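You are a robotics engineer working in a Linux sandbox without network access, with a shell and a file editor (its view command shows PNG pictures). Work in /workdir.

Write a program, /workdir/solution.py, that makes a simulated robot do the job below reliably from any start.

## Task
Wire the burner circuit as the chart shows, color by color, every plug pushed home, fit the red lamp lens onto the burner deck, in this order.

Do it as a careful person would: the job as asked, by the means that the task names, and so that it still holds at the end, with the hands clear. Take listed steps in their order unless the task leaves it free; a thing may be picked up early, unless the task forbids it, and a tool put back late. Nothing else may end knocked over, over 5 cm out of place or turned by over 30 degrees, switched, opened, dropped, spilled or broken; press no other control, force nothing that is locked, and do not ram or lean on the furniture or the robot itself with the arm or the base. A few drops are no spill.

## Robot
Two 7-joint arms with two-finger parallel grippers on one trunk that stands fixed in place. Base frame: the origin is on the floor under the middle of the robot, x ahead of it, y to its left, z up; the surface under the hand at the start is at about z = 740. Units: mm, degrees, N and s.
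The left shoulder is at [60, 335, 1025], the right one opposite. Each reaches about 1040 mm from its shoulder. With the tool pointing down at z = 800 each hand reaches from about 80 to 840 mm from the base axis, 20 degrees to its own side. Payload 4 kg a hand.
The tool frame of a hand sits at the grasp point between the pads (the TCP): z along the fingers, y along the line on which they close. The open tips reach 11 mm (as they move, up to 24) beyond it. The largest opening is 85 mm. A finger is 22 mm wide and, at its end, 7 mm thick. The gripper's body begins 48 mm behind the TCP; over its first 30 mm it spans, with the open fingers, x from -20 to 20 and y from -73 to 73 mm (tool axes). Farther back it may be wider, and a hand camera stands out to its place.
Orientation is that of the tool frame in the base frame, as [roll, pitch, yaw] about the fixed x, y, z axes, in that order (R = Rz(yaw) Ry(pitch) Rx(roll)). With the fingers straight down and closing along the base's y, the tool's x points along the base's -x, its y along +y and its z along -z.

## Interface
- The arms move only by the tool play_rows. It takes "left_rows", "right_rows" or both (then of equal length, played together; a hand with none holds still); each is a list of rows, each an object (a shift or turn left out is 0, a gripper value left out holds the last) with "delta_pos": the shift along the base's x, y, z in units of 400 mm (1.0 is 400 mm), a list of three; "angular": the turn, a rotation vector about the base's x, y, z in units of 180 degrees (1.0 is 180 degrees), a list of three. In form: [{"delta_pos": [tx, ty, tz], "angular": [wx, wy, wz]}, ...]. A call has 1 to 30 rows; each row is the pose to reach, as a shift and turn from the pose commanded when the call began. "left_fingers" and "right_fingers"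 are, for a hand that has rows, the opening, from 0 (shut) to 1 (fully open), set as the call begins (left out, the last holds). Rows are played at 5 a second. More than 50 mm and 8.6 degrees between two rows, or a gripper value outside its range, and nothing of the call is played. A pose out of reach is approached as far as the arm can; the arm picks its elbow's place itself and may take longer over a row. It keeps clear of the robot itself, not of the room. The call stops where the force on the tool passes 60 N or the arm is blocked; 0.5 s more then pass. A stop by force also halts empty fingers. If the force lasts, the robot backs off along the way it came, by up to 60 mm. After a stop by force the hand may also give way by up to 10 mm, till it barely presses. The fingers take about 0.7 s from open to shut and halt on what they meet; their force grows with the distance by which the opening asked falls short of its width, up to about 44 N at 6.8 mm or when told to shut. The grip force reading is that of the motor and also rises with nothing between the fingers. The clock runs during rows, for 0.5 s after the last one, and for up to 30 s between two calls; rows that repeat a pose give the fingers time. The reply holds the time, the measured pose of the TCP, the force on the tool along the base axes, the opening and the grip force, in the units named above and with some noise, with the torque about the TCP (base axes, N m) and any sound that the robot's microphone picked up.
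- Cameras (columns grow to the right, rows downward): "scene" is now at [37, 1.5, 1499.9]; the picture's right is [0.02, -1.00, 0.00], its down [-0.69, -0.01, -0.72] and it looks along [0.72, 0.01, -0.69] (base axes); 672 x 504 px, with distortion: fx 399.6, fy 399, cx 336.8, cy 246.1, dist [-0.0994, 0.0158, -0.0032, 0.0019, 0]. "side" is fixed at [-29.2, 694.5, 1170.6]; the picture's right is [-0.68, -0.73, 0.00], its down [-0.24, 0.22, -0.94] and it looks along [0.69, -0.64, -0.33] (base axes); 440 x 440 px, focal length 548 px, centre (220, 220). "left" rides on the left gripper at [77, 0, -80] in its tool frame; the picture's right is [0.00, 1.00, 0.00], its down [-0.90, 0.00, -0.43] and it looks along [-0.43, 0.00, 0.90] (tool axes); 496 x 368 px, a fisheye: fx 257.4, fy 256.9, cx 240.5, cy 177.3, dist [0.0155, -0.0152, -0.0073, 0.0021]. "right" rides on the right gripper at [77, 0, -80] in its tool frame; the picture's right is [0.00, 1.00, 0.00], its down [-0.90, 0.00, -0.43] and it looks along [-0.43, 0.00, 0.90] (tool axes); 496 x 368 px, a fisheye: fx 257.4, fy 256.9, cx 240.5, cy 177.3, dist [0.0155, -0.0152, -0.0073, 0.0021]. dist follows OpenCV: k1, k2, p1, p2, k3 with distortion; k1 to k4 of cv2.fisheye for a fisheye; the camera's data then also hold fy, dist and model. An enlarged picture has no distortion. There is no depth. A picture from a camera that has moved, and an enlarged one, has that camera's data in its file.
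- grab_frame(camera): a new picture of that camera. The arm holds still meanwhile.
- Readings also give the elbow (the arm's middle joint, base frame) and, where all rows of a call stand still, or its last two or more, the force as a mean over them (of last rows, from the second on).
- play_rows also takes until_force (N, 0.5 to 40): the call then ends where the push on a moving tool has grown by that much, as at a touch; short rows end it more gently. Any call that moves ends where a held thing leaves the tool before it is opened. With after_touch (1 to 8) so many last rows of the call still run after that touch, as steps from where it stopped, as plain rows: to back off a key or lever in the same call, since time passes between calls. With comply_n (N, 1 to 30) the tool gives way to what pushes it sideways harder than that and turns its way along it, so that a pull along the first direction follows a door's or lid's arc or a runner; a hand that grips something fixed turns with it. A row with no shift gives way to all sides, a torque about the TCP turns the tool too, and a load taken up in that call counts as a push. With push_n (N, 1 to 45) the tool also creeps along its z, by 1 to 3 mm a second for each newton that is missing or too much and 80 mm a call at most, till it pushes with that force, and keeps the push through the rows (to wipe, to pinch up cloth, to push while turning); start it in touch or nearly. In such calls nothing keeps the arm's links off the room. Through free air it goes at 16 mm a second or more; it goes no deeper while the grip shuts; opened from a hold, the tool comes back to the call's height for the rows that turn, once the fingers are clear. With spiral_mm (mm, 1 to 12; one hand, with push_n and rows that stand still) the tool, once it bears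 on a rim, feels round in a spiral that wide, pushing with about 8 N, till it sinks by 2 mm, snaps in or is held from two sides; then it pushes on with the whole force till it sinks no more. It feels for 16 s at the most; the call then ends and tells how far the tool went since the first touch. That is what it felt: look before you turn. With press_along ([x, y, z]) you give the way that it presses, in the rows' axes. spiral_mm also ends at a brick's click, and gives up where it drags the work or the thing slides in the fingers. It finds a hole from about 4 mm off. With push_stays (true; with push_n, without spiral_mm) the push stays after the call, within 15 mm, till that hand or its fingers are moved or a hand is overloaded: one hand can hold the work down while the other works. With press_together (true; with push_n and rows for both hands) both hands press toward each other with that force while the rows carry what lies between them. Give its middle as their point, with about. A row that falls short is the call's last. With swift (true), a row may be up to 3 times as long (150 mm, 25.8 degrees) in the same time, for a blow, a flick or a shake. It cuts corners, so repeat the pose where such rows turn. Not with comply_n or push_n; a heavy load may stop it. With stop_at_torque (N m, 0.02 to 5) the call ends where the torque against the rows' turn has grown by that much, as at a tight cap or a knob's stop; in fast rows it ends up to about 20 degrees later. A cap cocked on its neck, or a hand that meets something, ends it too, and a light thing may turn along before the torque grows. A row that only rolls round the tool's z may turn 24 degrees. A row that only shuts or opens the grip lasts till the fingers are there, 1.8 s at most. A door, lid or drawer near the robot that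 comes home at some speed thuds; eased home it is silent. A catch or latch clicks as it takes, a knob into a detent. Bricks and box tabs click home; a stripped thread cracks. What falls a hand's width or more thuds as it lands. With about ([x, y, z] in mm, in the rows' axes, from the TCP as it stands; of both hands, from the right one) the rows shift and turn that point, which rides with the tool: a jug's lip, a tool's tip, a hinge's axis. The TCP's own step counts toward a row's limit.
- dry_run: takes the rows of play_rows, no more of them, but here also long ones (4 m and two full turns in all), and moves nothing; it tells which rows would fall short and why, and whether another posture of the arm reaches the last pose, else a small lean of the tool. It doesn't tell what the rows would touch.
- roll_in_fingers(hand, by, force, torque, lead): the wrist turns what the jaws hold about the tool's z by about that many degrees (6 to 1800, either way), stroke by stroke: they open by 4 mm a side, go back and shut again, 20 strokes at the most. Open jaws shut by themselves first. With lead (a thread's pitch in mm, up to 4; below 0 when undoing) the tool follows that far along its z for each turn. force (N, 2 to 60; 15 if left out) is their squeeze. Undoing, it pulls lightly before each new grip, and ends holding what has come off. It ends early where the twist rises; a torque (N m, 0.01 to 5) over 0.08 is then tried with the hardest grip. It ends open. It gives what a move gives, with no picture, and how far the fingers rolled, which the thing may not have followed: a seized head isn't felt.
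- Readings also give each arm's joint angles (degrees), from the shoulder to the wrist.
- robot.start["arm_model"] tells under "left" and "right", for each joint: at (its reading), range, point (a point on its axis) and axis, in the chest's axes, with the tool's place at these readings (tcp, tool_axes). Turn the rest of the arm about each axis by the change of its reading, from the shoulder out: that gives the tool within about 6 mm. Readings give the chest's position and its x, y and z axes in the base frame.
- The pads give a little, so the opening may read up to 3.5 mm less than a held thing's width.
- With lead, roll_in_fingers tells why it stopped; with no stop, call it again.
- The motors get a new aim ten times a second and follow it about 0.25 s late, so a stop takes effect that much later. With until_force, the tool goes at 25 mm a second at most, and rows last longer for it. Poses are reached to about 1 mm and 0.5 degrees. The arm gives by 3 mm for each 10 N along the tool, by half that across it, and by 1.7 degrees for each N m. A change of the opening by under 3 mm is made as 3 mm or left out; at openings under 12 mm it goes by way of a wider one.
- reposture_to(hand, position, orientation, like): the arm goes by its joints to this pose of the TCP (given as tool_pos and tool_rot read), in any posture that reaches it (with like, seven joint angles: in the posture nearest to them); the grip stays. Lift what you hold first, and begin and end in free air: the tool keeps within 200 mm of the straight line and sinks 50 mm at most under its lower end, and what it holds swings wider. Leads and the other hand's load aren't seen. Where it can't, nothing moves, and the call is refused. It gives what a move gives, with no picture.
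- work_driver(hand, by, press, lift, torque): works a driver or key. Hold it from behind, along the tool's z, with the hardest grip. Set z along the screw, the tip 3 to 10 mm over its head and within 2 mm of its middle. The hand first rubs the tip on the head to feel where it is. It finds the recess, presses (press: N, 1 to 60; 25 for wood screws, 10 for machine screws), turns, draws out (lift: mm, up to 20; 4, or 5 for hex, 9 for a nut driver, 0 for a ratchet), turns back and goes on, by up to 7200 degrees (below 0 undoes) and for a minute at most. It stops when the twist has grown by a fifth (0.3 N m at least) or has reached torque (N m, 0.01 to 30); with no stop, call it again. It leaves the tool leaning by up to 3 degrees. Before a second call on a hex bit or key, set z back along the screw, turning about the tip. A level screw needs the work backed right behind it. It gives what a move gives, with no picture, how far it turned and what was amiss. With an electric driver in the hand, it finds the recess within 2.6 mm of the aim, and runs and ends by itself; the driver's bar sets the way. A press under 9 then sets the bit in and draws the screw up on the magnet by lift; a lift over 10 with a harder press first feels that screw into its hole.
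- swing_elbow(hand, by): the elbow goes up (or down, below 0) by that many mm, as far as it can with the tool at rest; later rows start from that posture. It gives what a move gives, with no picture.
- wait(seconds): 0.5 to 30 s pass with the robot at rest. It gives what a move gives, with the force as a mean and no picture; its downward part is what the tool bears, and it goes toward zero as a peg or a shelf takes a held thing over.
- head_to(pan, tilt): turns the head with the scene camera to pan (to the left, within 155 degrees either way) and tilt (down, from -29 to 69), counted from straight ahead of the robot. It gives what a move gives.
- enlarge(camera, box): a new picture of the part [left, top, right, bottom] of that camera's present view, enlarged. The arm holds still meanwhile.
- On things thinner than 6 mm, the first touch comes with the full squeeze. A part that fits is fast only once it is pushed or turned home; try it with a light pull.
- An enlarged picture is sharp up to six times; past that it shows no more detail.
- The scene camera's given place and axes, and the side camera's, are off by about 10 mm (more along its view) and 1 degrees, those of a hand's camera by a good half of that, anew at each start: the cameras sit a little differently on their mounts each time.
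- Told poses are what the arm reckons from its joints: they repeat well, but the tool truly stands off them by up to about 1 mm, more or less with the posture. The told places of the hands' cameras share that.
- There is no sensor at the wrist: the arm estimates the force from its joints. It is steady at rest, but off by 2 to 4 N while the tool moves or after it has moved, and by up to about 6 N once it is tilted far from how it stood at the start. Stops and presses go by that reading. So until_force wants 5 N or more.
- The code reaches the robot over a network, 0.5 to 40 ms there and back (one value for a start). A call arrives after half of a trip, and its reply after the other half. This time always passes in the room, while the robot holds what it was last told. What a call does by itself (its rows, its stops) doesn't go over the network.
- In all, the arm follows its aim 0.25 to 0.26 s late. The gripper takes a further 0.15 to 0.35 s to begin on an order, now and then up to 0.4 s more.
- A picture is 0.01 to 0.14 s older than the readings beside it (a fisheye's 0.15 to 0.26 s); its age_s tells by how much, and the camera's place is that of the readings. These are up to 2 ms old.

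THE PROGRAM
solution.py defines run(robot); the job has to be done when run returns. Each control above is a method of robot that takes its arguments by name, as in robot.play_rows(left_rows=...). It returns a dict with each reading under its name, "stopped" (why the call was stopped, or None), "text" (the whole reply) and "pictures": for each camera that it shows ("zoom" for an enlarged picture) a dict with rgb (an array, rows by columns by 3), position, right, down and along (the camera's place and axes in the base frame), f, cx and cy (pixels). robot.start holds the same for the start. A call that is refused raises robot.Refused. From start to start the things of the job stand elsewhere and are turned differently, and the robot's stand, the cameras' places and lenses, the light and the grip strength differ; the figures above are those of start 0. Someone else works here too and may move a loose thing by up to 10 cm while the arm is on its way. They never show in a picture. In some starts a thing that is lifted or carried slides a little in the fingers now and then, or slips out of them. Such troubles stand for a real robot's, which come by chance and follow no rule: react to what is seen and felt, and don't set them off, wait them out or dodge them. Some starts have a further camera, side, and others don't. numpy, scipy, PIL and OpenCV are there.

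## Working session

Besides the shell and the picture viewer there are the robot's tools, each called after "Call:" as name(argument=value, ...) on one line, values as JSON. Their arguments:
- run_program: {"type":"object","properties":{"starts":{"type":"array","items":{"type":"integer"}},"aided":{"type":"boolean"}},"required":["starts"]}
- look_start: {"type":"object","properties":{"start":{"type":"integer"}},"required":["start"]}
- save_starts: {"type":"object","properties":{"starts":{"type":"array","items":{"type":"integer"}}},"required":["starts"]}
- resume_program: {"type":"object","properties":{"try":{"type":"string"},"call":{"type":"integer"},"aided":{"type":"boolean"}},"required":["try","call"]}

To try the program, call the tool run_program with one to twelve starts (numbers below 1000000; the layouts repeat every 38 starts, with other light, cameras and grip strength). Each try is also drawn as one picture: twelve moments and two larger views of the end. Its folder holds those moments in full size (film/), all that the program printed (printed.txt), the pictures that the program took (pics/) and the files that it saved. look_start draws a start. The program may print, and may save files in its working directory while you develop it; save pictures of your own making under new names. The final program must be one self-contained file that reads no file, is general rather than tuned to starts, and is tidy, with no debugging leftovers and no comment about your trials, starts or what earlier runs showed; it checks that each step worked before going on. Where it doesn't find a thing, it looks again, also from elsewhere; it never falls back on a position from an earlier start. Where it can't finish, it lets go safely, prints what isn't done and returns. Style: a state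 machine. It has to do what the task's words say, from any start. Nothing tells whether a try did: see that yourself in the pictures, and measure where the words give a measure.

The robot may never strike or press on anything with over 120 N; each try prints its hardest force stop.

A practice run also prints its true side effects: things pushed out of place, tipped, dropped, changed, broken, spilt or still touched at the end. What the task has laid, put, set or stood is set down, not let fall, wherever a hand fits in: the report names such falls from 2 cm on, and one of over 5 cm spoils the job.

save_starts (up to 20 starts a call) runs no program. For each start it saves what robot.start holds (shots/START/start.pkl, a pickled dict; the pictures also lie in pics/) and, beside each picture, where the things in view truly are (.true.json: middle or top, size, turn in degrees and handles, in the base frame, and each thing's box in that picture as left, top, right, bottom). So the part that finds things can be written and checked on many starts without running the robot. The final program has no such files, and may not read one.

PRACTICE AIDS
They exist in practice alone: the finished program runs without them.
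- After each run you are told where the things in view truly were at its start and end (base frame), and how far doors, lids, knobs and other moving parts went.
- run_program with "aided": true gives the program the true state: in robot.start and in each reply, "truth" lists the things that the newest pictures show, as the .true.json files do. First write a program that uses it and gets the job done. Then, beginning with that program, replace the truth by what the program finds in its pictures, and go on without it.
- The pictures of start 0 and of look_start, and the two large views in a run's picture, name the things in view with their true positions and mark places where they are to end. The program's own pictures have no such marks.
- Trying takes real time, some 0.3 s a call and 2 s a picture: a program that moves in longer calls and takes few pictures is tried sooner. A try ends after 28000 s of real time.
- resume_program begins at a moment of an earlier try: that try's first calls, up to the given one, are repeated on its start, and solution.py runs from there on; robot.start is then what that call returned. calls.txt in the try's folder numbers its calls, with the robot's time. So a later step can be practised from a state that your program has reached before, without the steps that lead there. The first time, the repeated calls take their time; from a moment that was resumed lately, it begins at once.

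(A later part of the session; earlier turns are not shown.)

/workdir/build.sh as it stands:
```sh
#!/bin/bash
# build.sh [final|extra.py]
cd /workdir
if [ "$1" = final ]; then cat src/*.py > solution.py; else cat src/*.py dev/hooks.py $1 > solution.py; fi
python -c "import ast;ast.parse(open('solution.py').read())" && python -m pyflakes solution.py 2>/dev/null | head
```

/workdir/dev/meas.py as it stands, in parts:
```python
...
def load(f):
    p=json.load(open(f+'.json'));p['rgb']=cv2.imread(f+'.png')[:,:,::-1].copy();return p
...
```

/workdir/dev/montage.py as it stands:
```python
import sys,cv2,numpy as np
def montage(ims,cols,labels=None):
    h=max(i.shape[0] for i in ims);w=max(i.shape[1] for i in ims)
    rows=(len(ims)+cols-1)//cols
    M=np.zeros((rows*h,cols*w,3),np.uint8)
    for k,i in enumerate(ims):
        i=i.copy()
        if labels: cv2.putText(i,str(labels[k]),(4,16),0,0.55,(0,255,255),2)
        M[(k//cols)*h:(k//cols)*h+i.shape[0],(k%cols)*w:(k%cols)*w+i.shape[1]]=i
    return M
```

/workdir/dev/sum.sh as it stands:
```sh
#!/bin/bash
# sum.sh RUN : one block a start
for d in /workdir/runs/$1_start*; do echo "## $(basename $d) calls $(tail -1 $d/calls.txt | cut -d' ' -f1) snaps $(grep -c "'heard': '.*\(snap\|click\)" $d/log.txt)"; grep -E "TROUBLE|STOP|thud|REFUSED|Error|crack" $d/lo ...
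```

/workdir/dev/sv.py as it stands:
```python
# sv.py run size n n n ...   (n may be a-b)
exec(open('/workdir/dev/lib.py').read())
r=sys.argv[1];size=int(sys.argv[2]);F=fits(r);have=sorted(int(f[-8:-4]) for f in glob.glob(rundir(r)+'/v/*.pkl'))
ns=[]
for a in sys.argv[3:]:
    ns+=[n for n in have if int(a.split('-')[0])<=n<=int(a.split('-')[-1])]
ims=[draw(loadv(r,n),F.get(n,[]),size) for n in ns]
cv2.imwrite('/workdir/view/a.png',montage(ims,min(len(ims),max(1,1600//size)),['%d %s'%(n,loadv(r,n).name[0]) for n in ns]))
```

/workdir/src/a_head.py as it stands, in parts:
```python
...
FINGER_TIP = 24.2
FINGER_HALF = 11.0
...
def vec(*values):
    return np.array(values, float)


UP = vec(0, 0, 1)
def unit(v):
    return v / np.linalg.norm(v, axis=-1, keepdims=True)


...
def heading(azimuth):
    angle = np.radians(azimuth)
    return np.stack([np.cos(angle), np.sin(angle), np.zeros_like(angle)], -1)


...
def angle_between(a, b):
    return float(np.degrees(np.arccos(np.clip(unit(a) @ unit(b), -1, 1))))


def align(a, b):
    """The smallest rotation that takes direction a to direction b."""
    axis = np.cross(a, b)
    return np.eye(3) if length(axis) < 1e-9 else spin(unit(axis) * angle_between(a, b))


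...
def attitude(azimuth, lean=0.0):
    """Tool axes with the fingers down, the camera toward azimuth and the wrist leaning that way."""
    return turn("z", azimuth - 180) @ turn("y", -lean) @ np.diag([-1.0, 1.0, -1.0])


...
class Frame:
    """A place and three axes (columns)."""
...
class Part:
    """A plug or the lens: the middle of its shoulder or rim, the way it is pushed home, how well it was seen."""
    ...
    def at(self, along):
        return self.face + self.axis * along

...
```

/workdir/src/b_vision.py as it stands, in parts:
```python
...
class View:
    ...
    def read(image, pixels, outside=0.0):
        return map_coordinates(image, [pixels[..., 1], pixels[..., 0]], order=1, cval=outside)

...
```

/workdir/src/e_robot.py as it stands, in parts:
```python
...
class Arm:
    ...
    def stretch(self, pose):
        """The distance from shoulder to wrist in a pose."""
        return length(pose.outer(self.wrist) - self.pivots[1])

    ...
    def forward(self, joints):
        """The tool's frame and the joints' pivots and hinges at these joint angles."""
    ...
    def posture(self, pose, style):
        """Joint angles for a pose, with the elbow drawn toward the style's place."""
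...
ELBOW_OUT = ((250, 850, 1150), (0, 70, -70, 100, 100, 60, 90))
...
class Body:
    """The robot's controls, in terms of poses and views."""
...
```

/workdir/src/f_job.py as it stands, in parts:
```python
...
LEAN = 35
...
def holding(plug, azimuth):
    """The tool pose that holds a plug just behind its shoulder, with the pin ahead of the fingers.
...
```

Call:
run_program(starts=[3], aided=true)

```text
start 3: the program ran to its end; ended at 760 s after 571 calls; force stops 0; side effects: none; picture: runs/022_start3/film.png
truly, at the start (base frame, mm): black wire middle [694.0, 280.0, 743.0]; black bullet plug middle [639.0, 207.0, 745.0], turned 151.0 degrees; black bullet plug middle [680.0, 189.0, 745.0], turned -18.0 degrees; red wire middle [561.0, 270.0, 744.0]; red bullet plug middle [544.0, 185.0, 746.0], turned 159.0 degrees; red bullet plug middle [583.0, 179.0, 745.0], turned -178.0 degrees; orange wire middle [510.0, 298.0, 744.0]; orange bullet plug middle [462.0, 216.0, 745.0], turned -17.0 degrees; orange bullet plug middle [505.0, 212.0, 745.0], turned -21.0 degrees; yellow wire middle [677.0, -405.0, 743.0]; yellow bullet plug middle [692.0, -315.0, 745.0], turned -19.0 degrees; yellow bullet plug middle [732.0, -332.0, 745.0], turned -19.0 degrees; blue wire middle [585.0, -366.0, 743.0]; blue bullet plug middle [529.0, -294.0, 745.0], turned -173.0 degrees; blue bullet plug middle [570.0, -276.0, 745.0], turned 35.0 degrees; burner deck middle [598.0, -55.0, 764.0], turned -90.0 degrees
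truly, at the end (base frame, mm): black wire middle [643.0, 57.0, 800.0]; black bullet plug middle [624.0, 95.0, 787.0], turned -167.0 degrees; black bullet plug middle [598.0, 31.0, 791.0], turned 109.0 degrees; red wire middle [612.0, 60.0, 817.0]; red bullet plug middle [578.0, 95.0, 787.0], turned -157.0 degrees; red bullet plug middle [564.0, 31.0, 791.0], turned 106.0 degrees; orange wire middle [655.0, 22.0, 807.0]; orange bullet plug middle [598.0, 3.0, 791.0], turned -119.0 degrees; orange bullet plug middle [657.0, -23.0, 787.0], turned 110.0 degrees; yellow wire middle [648.0, -47.0, 810.0]; yellow bullet plug middle [619.0, -83.0, 787.0], turned 2.0 degrees; yellow bullet plug middle [598.0, -25.0, 791.0], turned 108.0 degrees; blue wire middle [618.0, -42.0, 828.0]; blue bullet plug middle [585.0, -83.0, 787.0], turned -7.0 degrees; blue bullet plug middle [564.0, -25.0, 791.0], turned 104.0 degrees; burner deck middle [598.0, -55.0, 764.0], turned -90.0 degrees
```

```bash
cd /workdir && ls runs | tail -3 && dev/sum.sh 022 && cat runs/022_start3/printed.txt && ./build.sh && wc -l solution.py src/*.py
```

```text
021_start5
021_start8
022_start3
## 022_start3 calls 571 snaps 11
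  1713 solution.py
   148 src/a_head.py
   362 src/b_vision.py
   126 src/c_deck.py
   195 src/e_robot.py
   812 src/f_job.py
  3356 total
```

```bash
cd /workdir && python - <<'E'
exec(open('/workdir/dev/lib.py').read())
ims=[];lab=[]
for s in range(38):
    d=json.load(open(f'/workdir/shots/{s}/pics/000_scene.true.json'))
    c=[t for t in d['things'] if t['name']=='burner deck'][0]
    I=cv2.imread(f'/workdir/shots/{s}/pics/000_scene.png')
    l,t,r,b=[int(x) for x in c['box']]
    ims.append(cv2.resize(I[max(t-135,0):t,max(l-15,0):r+5],(200,140),interpolation=cv2.INTER_CUBIC));lab.append(str(s))
cv2.imwrite('/workdir/view/a.png',montage(ims,8,lab))
E
```

```text
(no output)
```

View /workdir/view/a.png

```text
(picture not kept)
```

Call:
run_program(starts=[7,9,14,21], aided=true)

```text
start 7: the program ran to its end; ended at 773 s after 570 calls; force stops 1, the hardest at 60 N; side effects: none; picture: runs/023_start7/film.png
truly, at the start (base frame, mm): black wire middle [703.0, 424.0, 743.0]; black bullet plug middle [727.0, 336.0, 745.0], turned -152.0 degrees; black bullet plug middle [766.0, 357.0, 745.0], turned 33.0 degrees; red wire middle [610.0, 475.0, 744.0]; red bullet plug middle [642.0, 397.0, 746.0], turned -176.0 degrees; red bullet plug middle [671.0, 404.0, 745.0], turned -151.0 degrees; orange wire middle [553.0, 460.0, 744.0]; orange bullet plug middle [540.0, 365.0, 745.0], turned 5.0 degrees; orange bullet plug middle [583.0, 378.0, 745.0], turned -175.0 degrees; yellow wire middle [701.0, -284.0, 743.0]; yellow bullet plug middle [675.0, -196.0, 745.0], turned 6.0 degrees; yellow bullet plug middle [719.0, -194.0, 745.0], turned 6.0 degrees; blue wire middle [498.0, -196.0, 743.0]; blue bullet plug middle [525.0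, -109.0, 745.0], turned 133.0 degrees; blue bullet plug middle [562.0, -131.0, 745.0], turned -20.0 degrees; burner deck middle [648.0, 95.0, 764.0], turned -90.0 degrees
truly, at the end (base frame, mm): black wire middle [693.0, 203.0, 802.0]; black bullet plug middle [674.0, 245.0, 787.0], turned -175.0 degrees; black bullet plug middle [648.0, 181.0, 791.0], turned 111.0 degrees; red wire middle [661.0, 207.0, 817.0]; red bullet plug middle [628.0, 245.0, 787.0], turned -157.0 degrees; red bullet plug middle [614.0, 181.0, 791.0], turned 106.0 degrees; orange wire middle [714.0, 170.0, 801.0]; orange bullet plug middle [648.0, 153.0, 791.0], turned -112.0 degrees; orange bullet plug middle [707.0, 127.0, 787.0], turned 108.0 degrees; yellow wire middle [700.0, 105.0, 818.0]; yellow bullet plug middle [669.0, 67.0, 787.0], turned 1.0 degrees; yellow bullet plug middle [648.0, 125.0, 791.0], turned 107.0 degrees; blue wire middle [667.0, 111.0, 827.0]; blue bullet plug middle [635.0, 67.0, 787.0], turned -5.0 degrees; blue bullet plug middle [614.0, 125.0, 791.0], turned 103.0 degrees; burner deck middle [648.0, 95.0, 764.0], turned -90.0 degrees

start 9: the program ran to its end; ended at 880 s after 644 calls; force stops 0; side effects: none; picture: runs/023_start9/film.png
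truly, at the start (base frame, mm): black wire middle [655.0, 314.0, 743.0]; black bullet plug middle [694.0, 231.0, 745.0], turned -146.0 degrees; black bullet plug middle [728.0, 259.0, 745.0], turned 44.0 degrees; red wire middle [474.0, 185.0, 743.0]; red bullet plug middle [419.0, 112.0, 745.0], turned -175.0 degrees; red bullet plug middle [462.0, 116.0, 745.0], turned 6.0 degrees; orange wire middle [425.0, 296.0, 743.0]; orange bullet plug middle [460.0, 212.0, 745.0], turned 43.0 degrees; orange bullet plug middle [495.0, 238.0, 745.0], turned -144.0 degrees; yellow wire middle [642.0, -404.0, 744.0]; yellow bullet plug middle [667.0, -319.0, 746.0], turned -6.0 degrees; yellow bullet plug middle [708.0, -336.0, 745.0], turned -32.0 degrees; blue wire middle [585.0, -403.0, 744.0]; blue bullet plug middle [569.0, -310.0, 745.0], turned 177.0 degrees; blue bullet plug middle [608.0, -319.0, 745.0], turned 178.0 degrees; burner deck middle [598.0, -55.0, 764.0], turned -90.0 degrees
truly, at the end (base frame, mm): black wire middle [614.0, 80.0, 873.0]; black bullet plug middle [598.0, 31.0, 791.0], turned 177.0 degrees; black bullet plug middle [624.0, 95.0, 787.0], turned 169.0 degrees; red wire middle [615.0, 67.0, 823.0]; red bullet plug middle [564.0, 31.0, 791.0], turned -70.0 degrees; red bullet plug middle [578.0, 95.0, 787.0], turned 123.0 degrees; orange wire middle [647.0, 33.0, 833.0]; orange bullet plug middle [657.0, -23.0, 787.0], turned -179.0 degrees; orange bullet plug middle [598.0, 3.0, 791.0], turned -146.0 degrees; yellow wire middle [649.0, -46.0, 813.0]; yellow bullet plug middle [619.0, -83.0, 787.0], turned -4.0 degrees; yellow bullet plug middle [598.0, -25.0, 791.0], turned 111.0 degrees; blue wire middle [618.0, -42.0, 830.0]; blue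 bullet plug middle [585.0, -83.0, 787.0], turned -12.0 degrees; blue bullet plug middle [564.0, -25.0, 791.0], turned 106.0 degrees; burner deck middle [598.0, -55.0, 764.0], turned -90.0 degrees
the right arm fell short of its goal
the right arm fell short of its goal
the right arm fell short of its goal
the right arm fell short of its goal

start 14: the program ran to its end; ended at 768 s after 572 calls; force stops 0; side effects: none; picture: runs/023_start14/film.png
truly, at the start (base frame, mm): black wire middle [707.0, 314.0, 743.0]; black bullet plug middle [678.0, 226.0, 745.0], turned 173.0 degrees; black bullet plug middle [722.0, 223.0, 745.0], turned 1.0 degrees; red wire middle [651.0, 260.0, 743.0]; red bullet plug middle [600.0, 191.0, 745.0], turned 144.0 degrees; red bullet plug middle [636.0, 167.0, 745.0], turned -33.0 degrees; orange wire middle [408.0, 251.0, 743.0]; orange bullet plug middle [393.0, 161.0, 745.0], turned 11.0 degrees; orange bullet plug middle [437.0, 164.0, 745.0], turned 7.0 degrees; yellow wire middle [634.0, -445.0, 743.0]; yellow bullet plug middle [641.0, -354.0, 745.0], turned -15.0 degrees; yellow bullet plug middle [682.0, -368.0, 745.0], turned -14.0 degrees; blue wire middle [500.0, -292.0, 743.0]; blue bullet plug middle [432.0, -230.0, 745.0], turned -162.0 degrees; blue bullet plug middle [469.0, -206.0, 745.0], turned 45.0 degrees; burner deck middle [598.0, -55.0, 764.0], turned -90.0 degrees
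truly, at the end (base frame, mm): black wire middle [616.0, 82.0, 871.0]; black bullet plug middle [598.0, 31.0, 791.0], turned 180.0 degrees; black bullet plug middle [624.0, 95.0, 787.0], turned 178.0 degrees; red wire middle [590.0, 36.0, 836.0]; red bullet plug middle [578.0, 95.0, 787.0], turned -163.0 degrees; red bullet plug middle [564.0, 31.0, 791.0], turned 139.0 degrees; orange wire middle [651.0, 17.0, 800.0]; orange bullet plug middle [598.0, 3.0, 791.0], turned -111.0 degrees; orange bullet plug middle [657.0, -23.0, 787.0], turned 110.0 degrees; yellow wire middle [650.0, -45.0, 817.0]; yellow bullet plug middle [619.0, -83.0, 787.0], turned 1.0 degrees; yellow bullet plug middle [598.0, -25.0, 791.0], turned 108.0 degrees; blue wire middle [617.0, -39.0, 826.0]; blue bullet plug middle [585.0, -83.0, 787.0], turned -6.0 degrees; blue bullet plug middle [564.0, -25.0, 791.0], turned 105.0 degrees; burner deck middle [598.0, -55.0, 764.0], turned -90.0 degrees

start 21: the program ran to its end; ended at 744 s after 570 calls; force stops 0; side effects: none; picture: runs/023_start21/film.png
truly, at the start (base frame, mm): black wire middle [755.0, 344.0, 743.0]; black bullet plug middle [721.0, 259.0, 745.0], turned 166.0 degrees; black bullet plug middle [764.0, 253.0, 745.0], turned -3.0 degrees; red wire middle [638.0, 376.0, 743.0]; red bullet plug middle [640.0, 284.0, 745.0], turned -167.0 degrees; red bullet plug middle [683.0, 296.0, 745.0], turned 55.0 degrees; orange wire middle [571.0, 345.0, 743.0]; orange bullet plug middle [535.0, 261.0, 745.0], turned -2.0 degrees; orange bullet plug middle [578.0, 254.0, 745.0], turned -6.0 degrees; yellow wire middle [801.0, -367.0, 743.0]; yellow bullet plug middle [742.0, -297.0, 745.0], turned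 30.0 degrees; yellow bullet plug middle [781.0, -277.0, 745.0], turned 30.0 degrees; blue wire middle [486.0, -345.0, 743.0]; blue bullet plug middle [496.0, -254.0, 745.0], turned 144.0 degrees; blue bullet plug middle [537.0, -270.0, 745.0], turned -9.0 degrees; burner deck middle [648.0, -5.0, 764.0], turned -90.0 degrees
truly, at the end (base frame, mm): black wire middle [681.0, 129.0, 864.0]; black bullet plug middle [648.0, 81.0, 791.0], turned 177.0 degrees; black bullet plug middle [674.0, 145.0, 787.0], turned -179.0 degrees; red wire middle [658.0, 93.0, 830.0]; red bullet plug middle [628.0, 145.0, 787.0], turned -162.0 degrees; red bullet plug middle [614.0, 81.0, 791.0], turned 107.0 degrees; orange wire middle [702.0, 68.0, 803.0]; orange bullet plug middle [648.0, 53.0, 791.0], turned -114.0 degrees; orange bullet plug middle [707.0, 27.0, 787.0], turned 109.0 degrees; yellow wire middle [697.0, 3.0, 809.0]; yellow bullet plug middle [669.0, -33.0, 787.0], turned -1.0 degrees; yellow bullet plug middle [648.0, 25.0, 791.0], turned 107.0 degrees; blue wire middle [667.0, 11.0, 828.0]; blue bullet plug middle [635.0, -33.0, 787.0], turned -6.0 degrees; blue bullet plug middle [614.0, 25.0, 791.0], turned 104.0 degrees; burner deck middle [648.0, -5.0, 764.0], turned -90.0 degrees
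```

```bash
cd /workdir && dev/sum.sh 023 200; echo; grep -n -B7 -A4 "STOP" runs/023_start7/log.txt | grep -v "   >" | cut -c1-260 | head -30; echo; grep -B4 "TROUBLE" runs/023_start9/log.txt | cut -c1-330 | head -24
```

```text
## 023_start14 calls 572 snaps 11
## 023_start21 calls 570 snaps 11
## 023_start7 calls 570 snaps 11
312:  #312 416s play R[698.1 120.1 801.7] F[-2. -1.  3.] w10.0 REL[ 2.3  2.5 -6.4] {'push_n': 45} {'heard': 'snap', 'stopped in row 3 (right hand)': 'the force on the tool passed its limit at 60 N (th
## 023_start9 calls 644 snaps 11
153:!! TROUBLE catch_plug the right arm fell short of its goal
167:!! TROUBLE catch_plug the right arm fell short of its goal
181:!! TROUBLE catch_plug the right arm fell short of its goal
195:!! TROUBLE catch_plug the right arm fell short of its goal

307-  #307 405s play R[697.6 118.1 824.4] F[-0. -1. -1.] w10.0 REL[ 1.2 -0.3 15.9]   
308-  #308 408s play R[696.5 118.7 814.2] F[-2. -1.  4.] w10.0 REL[0.1 0.3 5.7] {'push_n': 7}  
309-  #309 410s play R[697.  118.7 812.4] F[-6. -4. 18.] w10.0 REL[0.9 0.8 4.1] {'push_n': 18}  
310-  #310 412s play R[697.6 119.3 811.7] F[-10.  -8.  28.] w10.0 REL[1.9 1.6 3.6] {'push_n': 28}  
311-  #311 415s play R[697.7 119.5 810.1] F[-11. -10.  37.] w10.0 REL[2.3 2.  2.2] {'push_n': 37}  
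312:  #312 416s play R[698.1 120.1 801.7] F[-2. -1.  3.] w10.0 REL[ 2.3  2.5 -6.4] {'push_n': 45} {'heard': 'snap', 'stopped in row 3 (right hand)': 'the force on the tool passed its limit at 60 N (the readings are from '} STOP stopped in row 3 (right hand): t
313-  #313 418s play R[698.1 120.1 801.7] F[ 0. -0.  2.] w10.0 REL[ 2.3  2.5 -6.4] {'push_n': 2}  
314-  #314 420s play R[698.  120.1 801.6] F[ 0. -0.  1.] w20.0   
315-  #315 422s play R[634.8  65.1 838.8] F[-1. -1. -2.] w20.0   
316-  #316 424s play R[634.4  66.4 959.5] F[-1. -1. -2.] w20.0   

  #155 217s wait L[ 377.1 -137.2 1099.4] F[ 2.  1. -0.] w10.6   
   > hanging_plug 0.2s [156, 157] [ 402.9 -200.1  855.3] tilt 19.9 az 325 s0.99 err[ 1.9  0.9 -4.7] truetilt 20
   > fit_part 0.4s [156, 157] [ 401.6 -200.1  860.3] tilt 20.4 az 327 s0.64 err[0.6 0.9 0.3] truetilt 20
  #158 219s play R[ 368.1 -227.6  960.3] F[ 0.  1. -1.] w44.8  {'right hand out of reach, approached as f': 'row 2 (row 2: joint 4 at its end (1 is at the shoulder); short by 22.0'} 
!! TROUBLE catch_plug the right arm fell short of its goal
--
  #165 228s wait L[ 381.9 -142.  1101.5] F[ 3. -2. -1.] w10.6   
   > hanging_plug 0.2s [166, 167] [ 401.9 -200.7  842.2] tilt 20.0 az 345 s1.00 err[ 1.9  1.3 -1.8] truetilt 21
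   > fit_part 0.3s [166, 167] [ 400.9 -201.1  843.6] tilt 20.7 az 337 s0.57 err[ 0.9  0.9 -0.4] truetilt 21
  #168 231s play R[ 368.2 -228.9  960.1] F[ 0. -0. -3.] w44.8  {'right hand out of reach, approached as f': 'row 2 (row 2: joint 4 at its end (1 is at the shoulder); short by 19.0'} 
!! TROUBLE catch_plug the right arm fell short of its goal
--
  #175 240s wait L[ 370.2 -164.8 1101.6] F[ 1. -0. -2.] w10.6   
   > hanging_plug 0.2s [176, 177] [ 411.7 -208.5  842.2] tilt 18.6 az 7 s1.00 err[ 0.7  1.5 -1.8] truetilt 20
   > fit_part 0.4s [176, 177] [ 411.5 -209.3  843.7] tilt 20.3 az 1 s0.56 err[ 0.5  0.7 -0.3] truetilt 20
  #178 242s play R[ 370.3 -231.5  961.5] F[ 0. -0. -2.] w44.8  {'right hand out of reach, approached as f': 'row 2 (row 2: joint 4 at its end (1 is at the shoulder); short by 21.0'} 
!! TROUBLE catch_plug the right arm fell short of its goal
--
  #185 252s wait L[ 388.7 -130.  1100.9] F[ 1.  0. -0.] w10.6   
   > hanging_plug 0.1s [186, 187] [ 400.5 -196.   852.2] tilt 20.2 az 328 s1.00 err[ 1.5  1.  -0.8] truetilt 21
   > fit_part 0.3s [186, 187] [ 399.5 -196.8  853.2] tilt 21.0 az 321 s0.59 err[0.5 0.2 0.2] truetilt 21
  #188 254s play R[ 368.2 -226.2  957.6] F[ 1. -0. -1.] w44.8  {'right hand out of reach, approached as f': 'row 2 (row 2: joint 4 at its end (1 is at the shoulder); short by 12.0'} 
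!! TROUBLE catch_plug the right arm fell short of its goal
```

```bash
cd /workdir && sed -n '128,153p' runs/023_start9/log.txt | cut -c1-190; sed -n '196,235p' runs/023_start9/log.txt | grep -v "   >" | cut -c1-150;  for d in runs/02[0-3]*; do echo $d $(grep "'heard': '.*snap" $d/log.txt | grep -oE "push_n': [0-9]+" | cut -d' ' -f2) w$(grep "'heard': '.*snap" $d/log.txt | head -1 | grep -oE " w[0-9.]+"); done
```

```text
== inspect_wire red after #138
  #139 192s repo L[418.4 119.8 903.9] F[-0. -1. -0.] w20.1 q[ -2  33 -49 103  29  58  32]   
  #140 194s play L[418.3 119.7 904.7] F[ 0. -1.  0.] w22.8   
   > lying_plugs 0.1s [141] [462.3 117.8 745. ] tilt 90.0 az 277 s1.00 err[0.3 1.8 0. ] truetilt 90 | [417.6 113.4 745. ] tilt 90.0 az 276 s1.00 err[-1.4  1.4  0. ] truetilt 90 | [413.9 135.
== grasp_wire red after #141
  #142 195s play L[417.  116.  834.8] F[-0.  0.  2.] w22.8   
  #143 198s play L[417.5 116.  794.9] F[ 0. -1.  1.] w22.8 {'until_force': 10}  
   > lying_plugs 0.1s [144] [416.9 114.2 745. ] tilt 90.0 az 274 s1.00 err[-2.1  2.2  0. ] truetilt 90 | [413.8 133.5 745. ] tilt 90.0 az 106 s0.74 err[-5.2 21.5  0. ] truetilt 90
   > fit_part 0.1s [144] [417.6 112.8 745.1] tilt 89.5 az 276 s1.00 err[-1.4  0.8  0.1] truetilt 90
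  #145 199s play L[417.4 115.5 778. ] F[ 1. -1.  1.] w22.8   
  #146 200s play L[416.9 115.9 765.5] F[ 0. -1.  2.] w22.8 {'until_force': 8}  
  #147 202s play L[417.  115.9 765.6] F[ 0. -2.  2.] w10.6   
== lift_wire red after #147
  #148 203s play L[417.3 116.1 815.3] F[ 0. -1. -2.] w10.6   
  #149 207s play L[ 417.2  116.1 1080.8] F[-2. -3. -3.] w10.6   
  #150 208s play L[ 427.7  115.7 1100.2] F[-2. -2. -1.] w10.6   
  #151 212s repo L[ 377.  -137.4 1099.6] F[ 2.  1. -2.] w10.6 q[ 16  36 -82  85  61  73 120]   
== catch_plug red after #151
  #152 215s play R[ 367.6 -231.3  987.4] F[-1. -1. -3.] w84.7   
   > hanging_plug 0.2s [153, 154] [ 402.4 -200.1  856.9] tilt 18.7 az 328 s0.99 err[ 1.4  0.9 -3.1] truetilt 20
   > fit_part 0.4s [153, 154] [ 401.7 -200.1  860.1] tilt 20.6 az 327 s0.66 err[0.7 0.9 0.1] truetilt 20
  #155 217s wait L[ 377.1 -137.2 1099.4] F[ 2.  1. -0.] w10.6   
   > hanging_plug 0.2s [156, 157] [ 402.9 -200.1  855.3] tilt 19.9 az 325 s0.99 err[ 1.9  0.9 -4.7] truetilt 20
   > fit_part 0.4s [156, 157] [ 401.6 -200.1  860.3] tilt 20.4 az 327 s0.64 err[0.6 0.9 0.3] truetilt 20
  #158 219s play R[ 368.1 -227.6  960.3] F[ 0.  1. -1.] w44.8  {'right hand out of reach, approached as f': 'row 2 (row 2: joint 4 at its end (1 is at the shoulder); short by 22.0'} 
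!! TROUBLE catch_plug the right arm fell short of its goal
== recover red after #188
== hang_wire red after #188
  #189 255s play R[ 314.8 -271.   997. ] F[ 0.  1. -2.] w44.8   
  #190 258s repo R[ 380.3 -440.1 1019.8] F[ 1.  1. -2.] w44.8 q[ -73   85 -146  117   63  107  163]   
  #191 260s repo L[ 377.3 -138.1 1099.3] F[ 1.  0. -2.] w10.6 q[ 16  36 -82  85  62  74 120]   
== lay_wire red after #191
  #195 264s play L[ 428.1   75.5 1099. ] F[ 0.  0. -0.] w10.6   
  #196 267s play L[428.4 -55.4 819.8] F[2. 0. 0.] w10.6   
  #197 272s play L[428.1 -54.7 770.7] F[ 0.  0. -1.] w10.6 {'until_force': 6} {'stopped in row 19 (left hand)': 'the force on the tool changed by as m
  #198 274s play L[428.1 -54.7 770.7] F[ 0.  0. -1.] w34.6   
  #199 275s play L[428.3 -54.9 811. ] F[-1.  1. -3.] w34.6   
== find_wire red after #199
  #200 277s play L[427.7 -55.  960.5] F[ 0. -2. -2.] w34.6   
  #201 281s repo L[ 379.9  440.3 1020.2] F[ 1. -1.  0.] w34.6 q[ -73   85 -147  117   62  107  164]   
== inspect_wire red after #210
  #211 294s repo R[440.9 -64.7 904.3] F[-0.  0. -1.] w44.8 q[  8  36 -43  94  28  60  31]   
  #212 295s play R[440.9 -64.7 904.4] F[-0.  0. -1.] w22.0   
== grasp_wire red after #213
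  #214 298s play R[439.8 -60.6 834.6] F[-1.  0. -0.] w22.0   
  #215 300s play R[440.1 -61.  794.9] F[-0.  2. -1.] w22.0 {'until_force': 10}  
  #217 301s play R[441.7 -60.9 777.9] F[0. 2. 0.] w22.0   
  #218 303s play R[442.7 -59.5 767.2] F[-1.  2.  3.] w22.0 {'until_force': 8}  
  #219 305s play R[443.4 -58.1 768. ] F[1. 2. 4.] w10.3   
== lift_wire red after #219
  #220 306s play R[442.3 -60.9 815.1] F[1. 2. 1.] w10.3   
  #221 310s play R[ 441.9  -60.2 1080.1] F[-0. -0. -3.] w10.3   
  #222 310s play R[ 427.9  -60.8 1100.5] F[ 0. -0. -2.] w10.3   
  #223 314s repo R[ 377.4 -222.5 1099.2] F[-0.  1. -2.] w10.3 q[ -52   57 -140  116   58   90  134]   
== catch_plug red after #223
  #224 319s play L[ 367.4 -128.6  987.4] F[ 2.  1. -2.] w85.1   
  #227 320s wait R[ 377.3 -222.4 1099.2] F[-1.  0. -2.] w10.3   
runs/020_start2 37 28 18 28 37 28 18 18 18 28 28 w w10.8
runs/021_start1 18 18 18 28 18 28 28 18 28 18 37 w w10.8
runs/021_start3 28 18 18 18 w w10.8
runs/021_start4 28 28 18 28 28 18 28 18 28 18 18 w w10.8
runs/021_start5 18 18 18 18 28 28 37 18 28 18 37 w w10.8
runs/021_start8 18 28 28 28 18 18 28 28 28 28 28 w w10.8
runs/022_start3 28 18 18 18 28 28 28 18 28 18 28 w w10.8
runs/023_start14 18 28 18 28 28 28 28 18 28 18 28 w w10.9
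runs/023_start21 18 18 18 28 28 18 18 18 18 18 28 w w10.8
runs/023_start7 28 18 28 18 18 45 18 18 28 18 28 w w10.8
runs/023_start9 37 18 28 28 28 18 28 18 18 28 28 w w10.3
```

```bash
cd /workdir && python - <<'E'
exec(open('/workdir/dev/lib.py').read())
st=pickle.load(open('/workdir/shots/9/start.pkl','rb'))
class R: start=st
b=Body(R); a=b.right
print(a.pivots, st['arm_model']['right']['range'])
for q4 in (120,130,140,147):
    q=a.joints_at.copy(); q[3]=q4; print(q4,a.stretch(a.forward(q)[0]))
for p,tilt,az in (((445,-171,842),0,0),((402,-200,860),20,327),((370,-180,860),0,0),((370,-180,860),20,327),((370,-180,860),15,40)):
    plug=Part(vec(*p),unit(-UP+np.tan(np.radians(tilt))*heading(az))); plug.face=plug.at(9)
    for azi in (220,235,205):
        pose=holding(plug,azi); pose=Frame(pose.origin+24*unit(heading(azi)+.4*UP),pose.axes)
        print(p,tilt,azi,round(a.stretch(pose)),a.posture(pose,ELBOW_OUT).round())
E
python dev/sv.py 023_start9 400 141 153-154 225-226
```

```text
[[  60.1 -330.   896.6]
 [  57.7 -334.8 1025. ]
 [ 152.5 -389.6 1204.8]
 [ 247.  -434.  1387.5]
 [ 406.3 -302.1 1360.8]
 [ 488.7 -237.3 1345.7]
 [ 488.9 -237.2 1178.3]] [[-175.0, 175.0], [-126.0, 126.0], [-175.0, 175.0], [2.0, 145.0], [-175.0, 175.0], [-117.0, 117.0], [-175.0, 175.0]]
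120 374.8577192585411
130 321.1188074216736
140 266.39966293962726
147 228.29910709095626
(445, -171, 842) 0 220 250 [ -44.   70. -100.  143.  103.   65.  111.]
(445, -171, 842) 0 235 286 [ -52.   74. -100.  136.   92.   55.  143.]
(445, -171, 842) 0 205 234 [-31.  65. -98. 146. 105.  76.  82.]
(402, -200, 860) 20 220 145 [-18.  55. -95. 164. 110.  88.  72.]
(402, -200, 860) 20 235 177 [ -43.   65. -107.  157.  106.   74.  115.]
(402, -200, 860) 20 205 142 [ 12.  52. -78. 165. 101.  97.  34.]
(370, -180, 860) 0 220 194 [ -44.   64. -112.  153.   95.   67.   98.]
(370, -180, 860) 0 235 227 [ -55.   72. -111.  147.   87.   59.  133.]
(370, -180, 860) 0 205 183 [ -27.   53. -106.  156.   95.   74.   65.]
(370, -180, 860) 20 220 133 [  4.  45. -83. 167. 106.  85.  50.]
(370, -180, 860) 20 235 155 [ -31.   56. -105.  161.  106.   75.   97.]
(370, -180, 860) 20 205 142 [ 32.  45. -67. 165.  95.  89.  21.]
(370, -180, 860) 15 220 121 [-39.  65. -95. 170. 133.  75.  72.]
(370, -180, 860) 15 235 166 [ -65.   77. -101.  158.  117.   50.  124.]
(370, -180, 860) 15 205 99 [ 19.  53. -47. 180. 142. 103.   8.]
```

View /workdir/view/a.png

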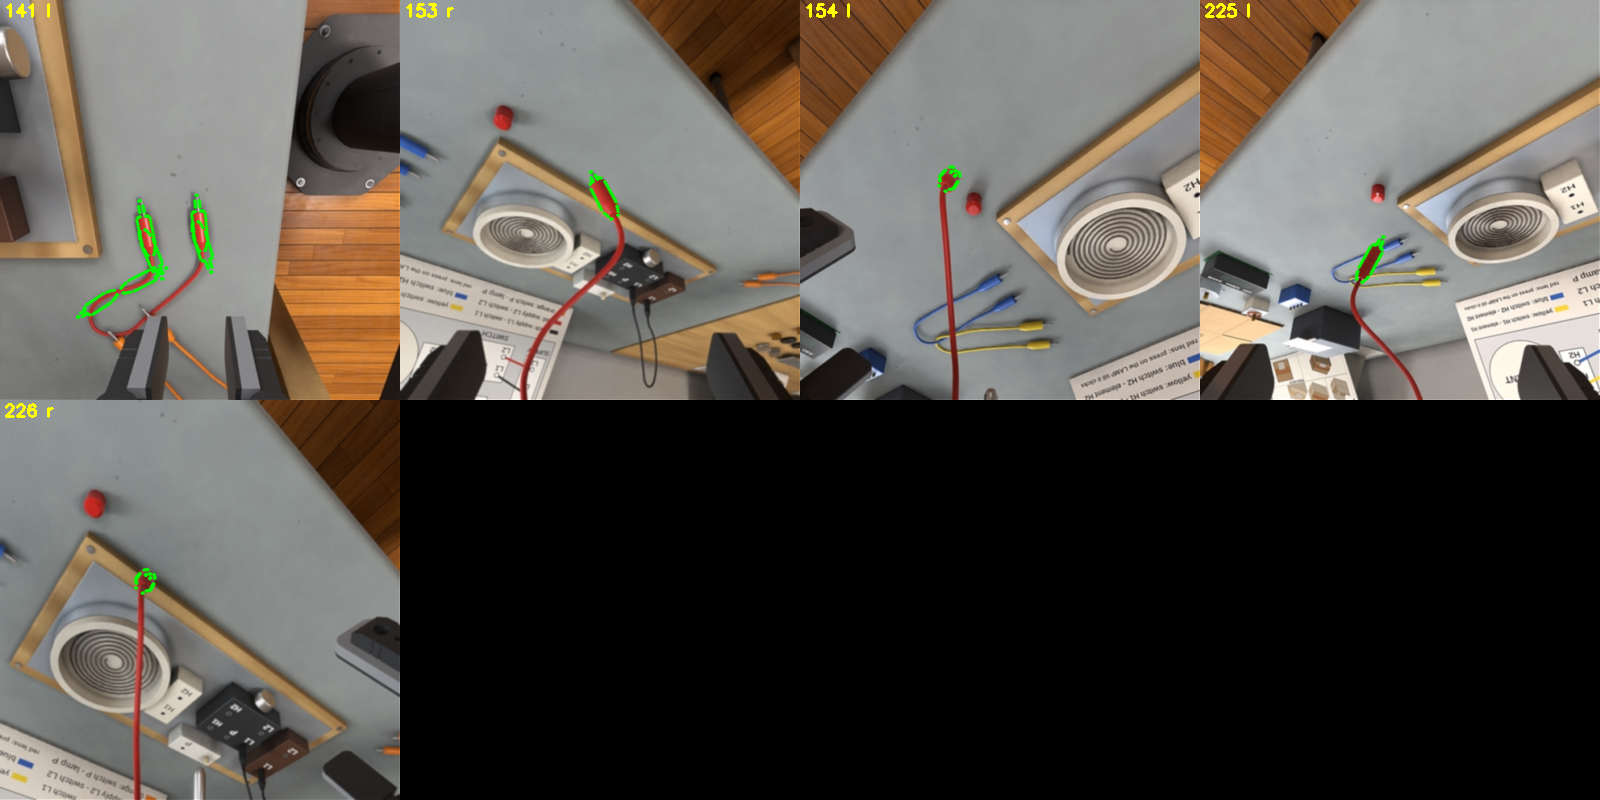

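```bash
cd /workdir && cat > dev/b1.py <<'E'
exec(open('/workdir/dev/lib.py').read())
from collections import defaultdict
D=defaultdict(list)
for s in range(38):
    d=json.load(open(f'/workdir/shots/{s}/pics/000_scene.true.json'))
    c=[t for t in d['things'] if t['name']=='burner deck'][0]['centre']; D[(round(c[0]),round(c[1]))].append(s)
print(dict(sorted(D.items())))
st=pickle.load(open('/workdir/shots/9/start.pkl','rb'))
class R: start=st
b=Body(R)
rng=np.random.default_rng(0)
def hold(plug,az):
    tw=90-angle_between(plug.axis,heading(az)); lean=np.clip(LEAN+np.sign(tw)*max(abs(tw)-4,0),27,43)
    tilt=align(-UP,plug.axis); axes=tilt@attitude(az,lean); corner=plug.at(-5)+tilt@heading(az)*5
    return Frame(corner-axes@vec(FINGER_HALF,0,FINGER_TIP)+24*unit(heading(az)+.4*UP),axes)
for x,y,z in ((370,-180,860),(428,-180,860),(370,-45,860),(370,-100,860),(370,-100,920),(370,-180,940),(428,-100,860),(428,-100,920),(370,0,920),(428,0,860),(428,0,920)):
    row=[]
    for tilt in (0,20):
        S=[]
        for k in range(200):
            p=Part(vec(x,y,z-9)+rng.uniform(-1,1,3)*vec(30,30,25),unit(-UP+np.tan(np.radians(tilt))*heading(rng.uniform(0,360))))
            S.append(b.right.stretch(hold(p,220)))
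        row.append('tilt%d ok %.2f min %d'%(tilt,np.mean(np.array(S)>243),min(S)))
    print((x,y,z),row)
E
python dev/b1.py; for d in runs/021_start8 runs/023_start7 runs/023_start21; do grep -A4 "== catch_plug" $d/log.txt | grep fit_part | sed -E 's/.*\] \[(.*)\] tilt ([0-9.]+).*/\1 t\2/' | tr -s ' ' | tr '\n' '|'; echo; done; grep -c "out of reach" runs/02[1-3]*/log.txt
```

```text
{(498, 45): [8, 31], (548, 45): [24], (598, -55): [3, 5, 9, 11, 14, 23, 29], (598, 45): [1, 2, 12, 18, 19, 22, 28, 33, 35], (648, -105): [36], (648, -55): [6], (648, -5): [0, 4, 10, 13, 15, 16, 17, 20, 21, 25, 26, 27, 32, 34], (648, 45): [30], (648, 95): [7, 37]}
(370, -180, 860) ['tilt0 ok 0.00 min 161', 'tilt20 ok 0.27 min 84']
(428, -180, 860) ['tilt0 ok 0.41 min 204', 'tilt20 ok 0.56 min 151']
(370, -45, 860) ['tilt0 ok 0.65 min 206', 'tilt20 ok 0.58 min 159']
(370, -100, 860) ['tilt0 ok 0.09 min 182', 'tilt20 ok 0.41 min 128']
(370, -100, 920) ['tilt0 ok 0.78 min 218', 'tilt20 ok 0.62 min 172']
(370, -180, 940) ['tilt0 ok 0.71 min 216', 'tilt20 ok 0.56 min 166']
(428, -100, 860) ['tilt0 ok 0.89 min 226', 'tilt20 ok 0.68 min 157']
(428, -100, 920) ['tilt0 ok 1.00 min 255', 'tilt20 ok 0.85 min 202']
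(370, 0, 920) ['tilt0 ok 1.00 min 266', 'tilt20 ok 0.93 min 204']
(428, 0, 860) ['tilt0 ok 1.00 min 273', 'tilt20 ok 0.95 min 220']
(428, 0, 920) ['tilt0 ok 1.00 min 308', 'tilt20 ok 1.00 min 245']
 370.4 -114.7 839.5 t6.2|367.6 -80.4 852.9 t17.9| 368.8 -112.1 844.2 t7.1|366.8 -77.5 857.9 t17.2| 372.6 -120.5 846. t7.4|366.1 -78.7 856.5 t17.1|371.8 -79.5 835.2 t6.0| 368.4 -108.4 850.5 t17.4|373.3 -81.9 839. t5.4| 368.8 -106.1 851.6 t16.0|
479.9 -60.4 839.4 t6.0|477.5 -34.6 850.5 t16.8|480.6 -60.9 847.6 t6.6|475.4 -28.6 853.8 t18.1|480. -68.9 844.6 t7.1|477.1 -26.7 853.6 t17.8|480.7 -30.3 835.4 t5.6|477.9 -62.6 851.8 t18.2|480.5 -29.3 837.9 t4.4|476.2 -60.4 853. t16.6|
 495.9 -137.9 839.3 t7.3| 462.2 -141.5 871.7 t9.3| 476.4 -162.7 843.1 t6.9| 476.6 -128.3 856.4 t17.1| 476.5 -162.7 843.6 t7.0| 476.6 -128.3 857.1 t17.0| 478.9 -105.6 840. t10.0| 476.4 -160.2 849.4 t18.4| 478. -130.5 838.3 t5.8| 476.6 -163.4 852.8 t17.9|
runs/021_start1/log.txt:0
runs/021_start3/log.txt:15
runs/021_start4/log.txt:0
runs/021_start5/log.txt:0
runs/021_start8/log.txt:2
runs/022_start3/log.txt:0
runs/023_start14/log.txt:0
runs/023_start21/log.txt:0
runs/023_start7/log.txt:0
runs/023_start9/log.txt:4
```

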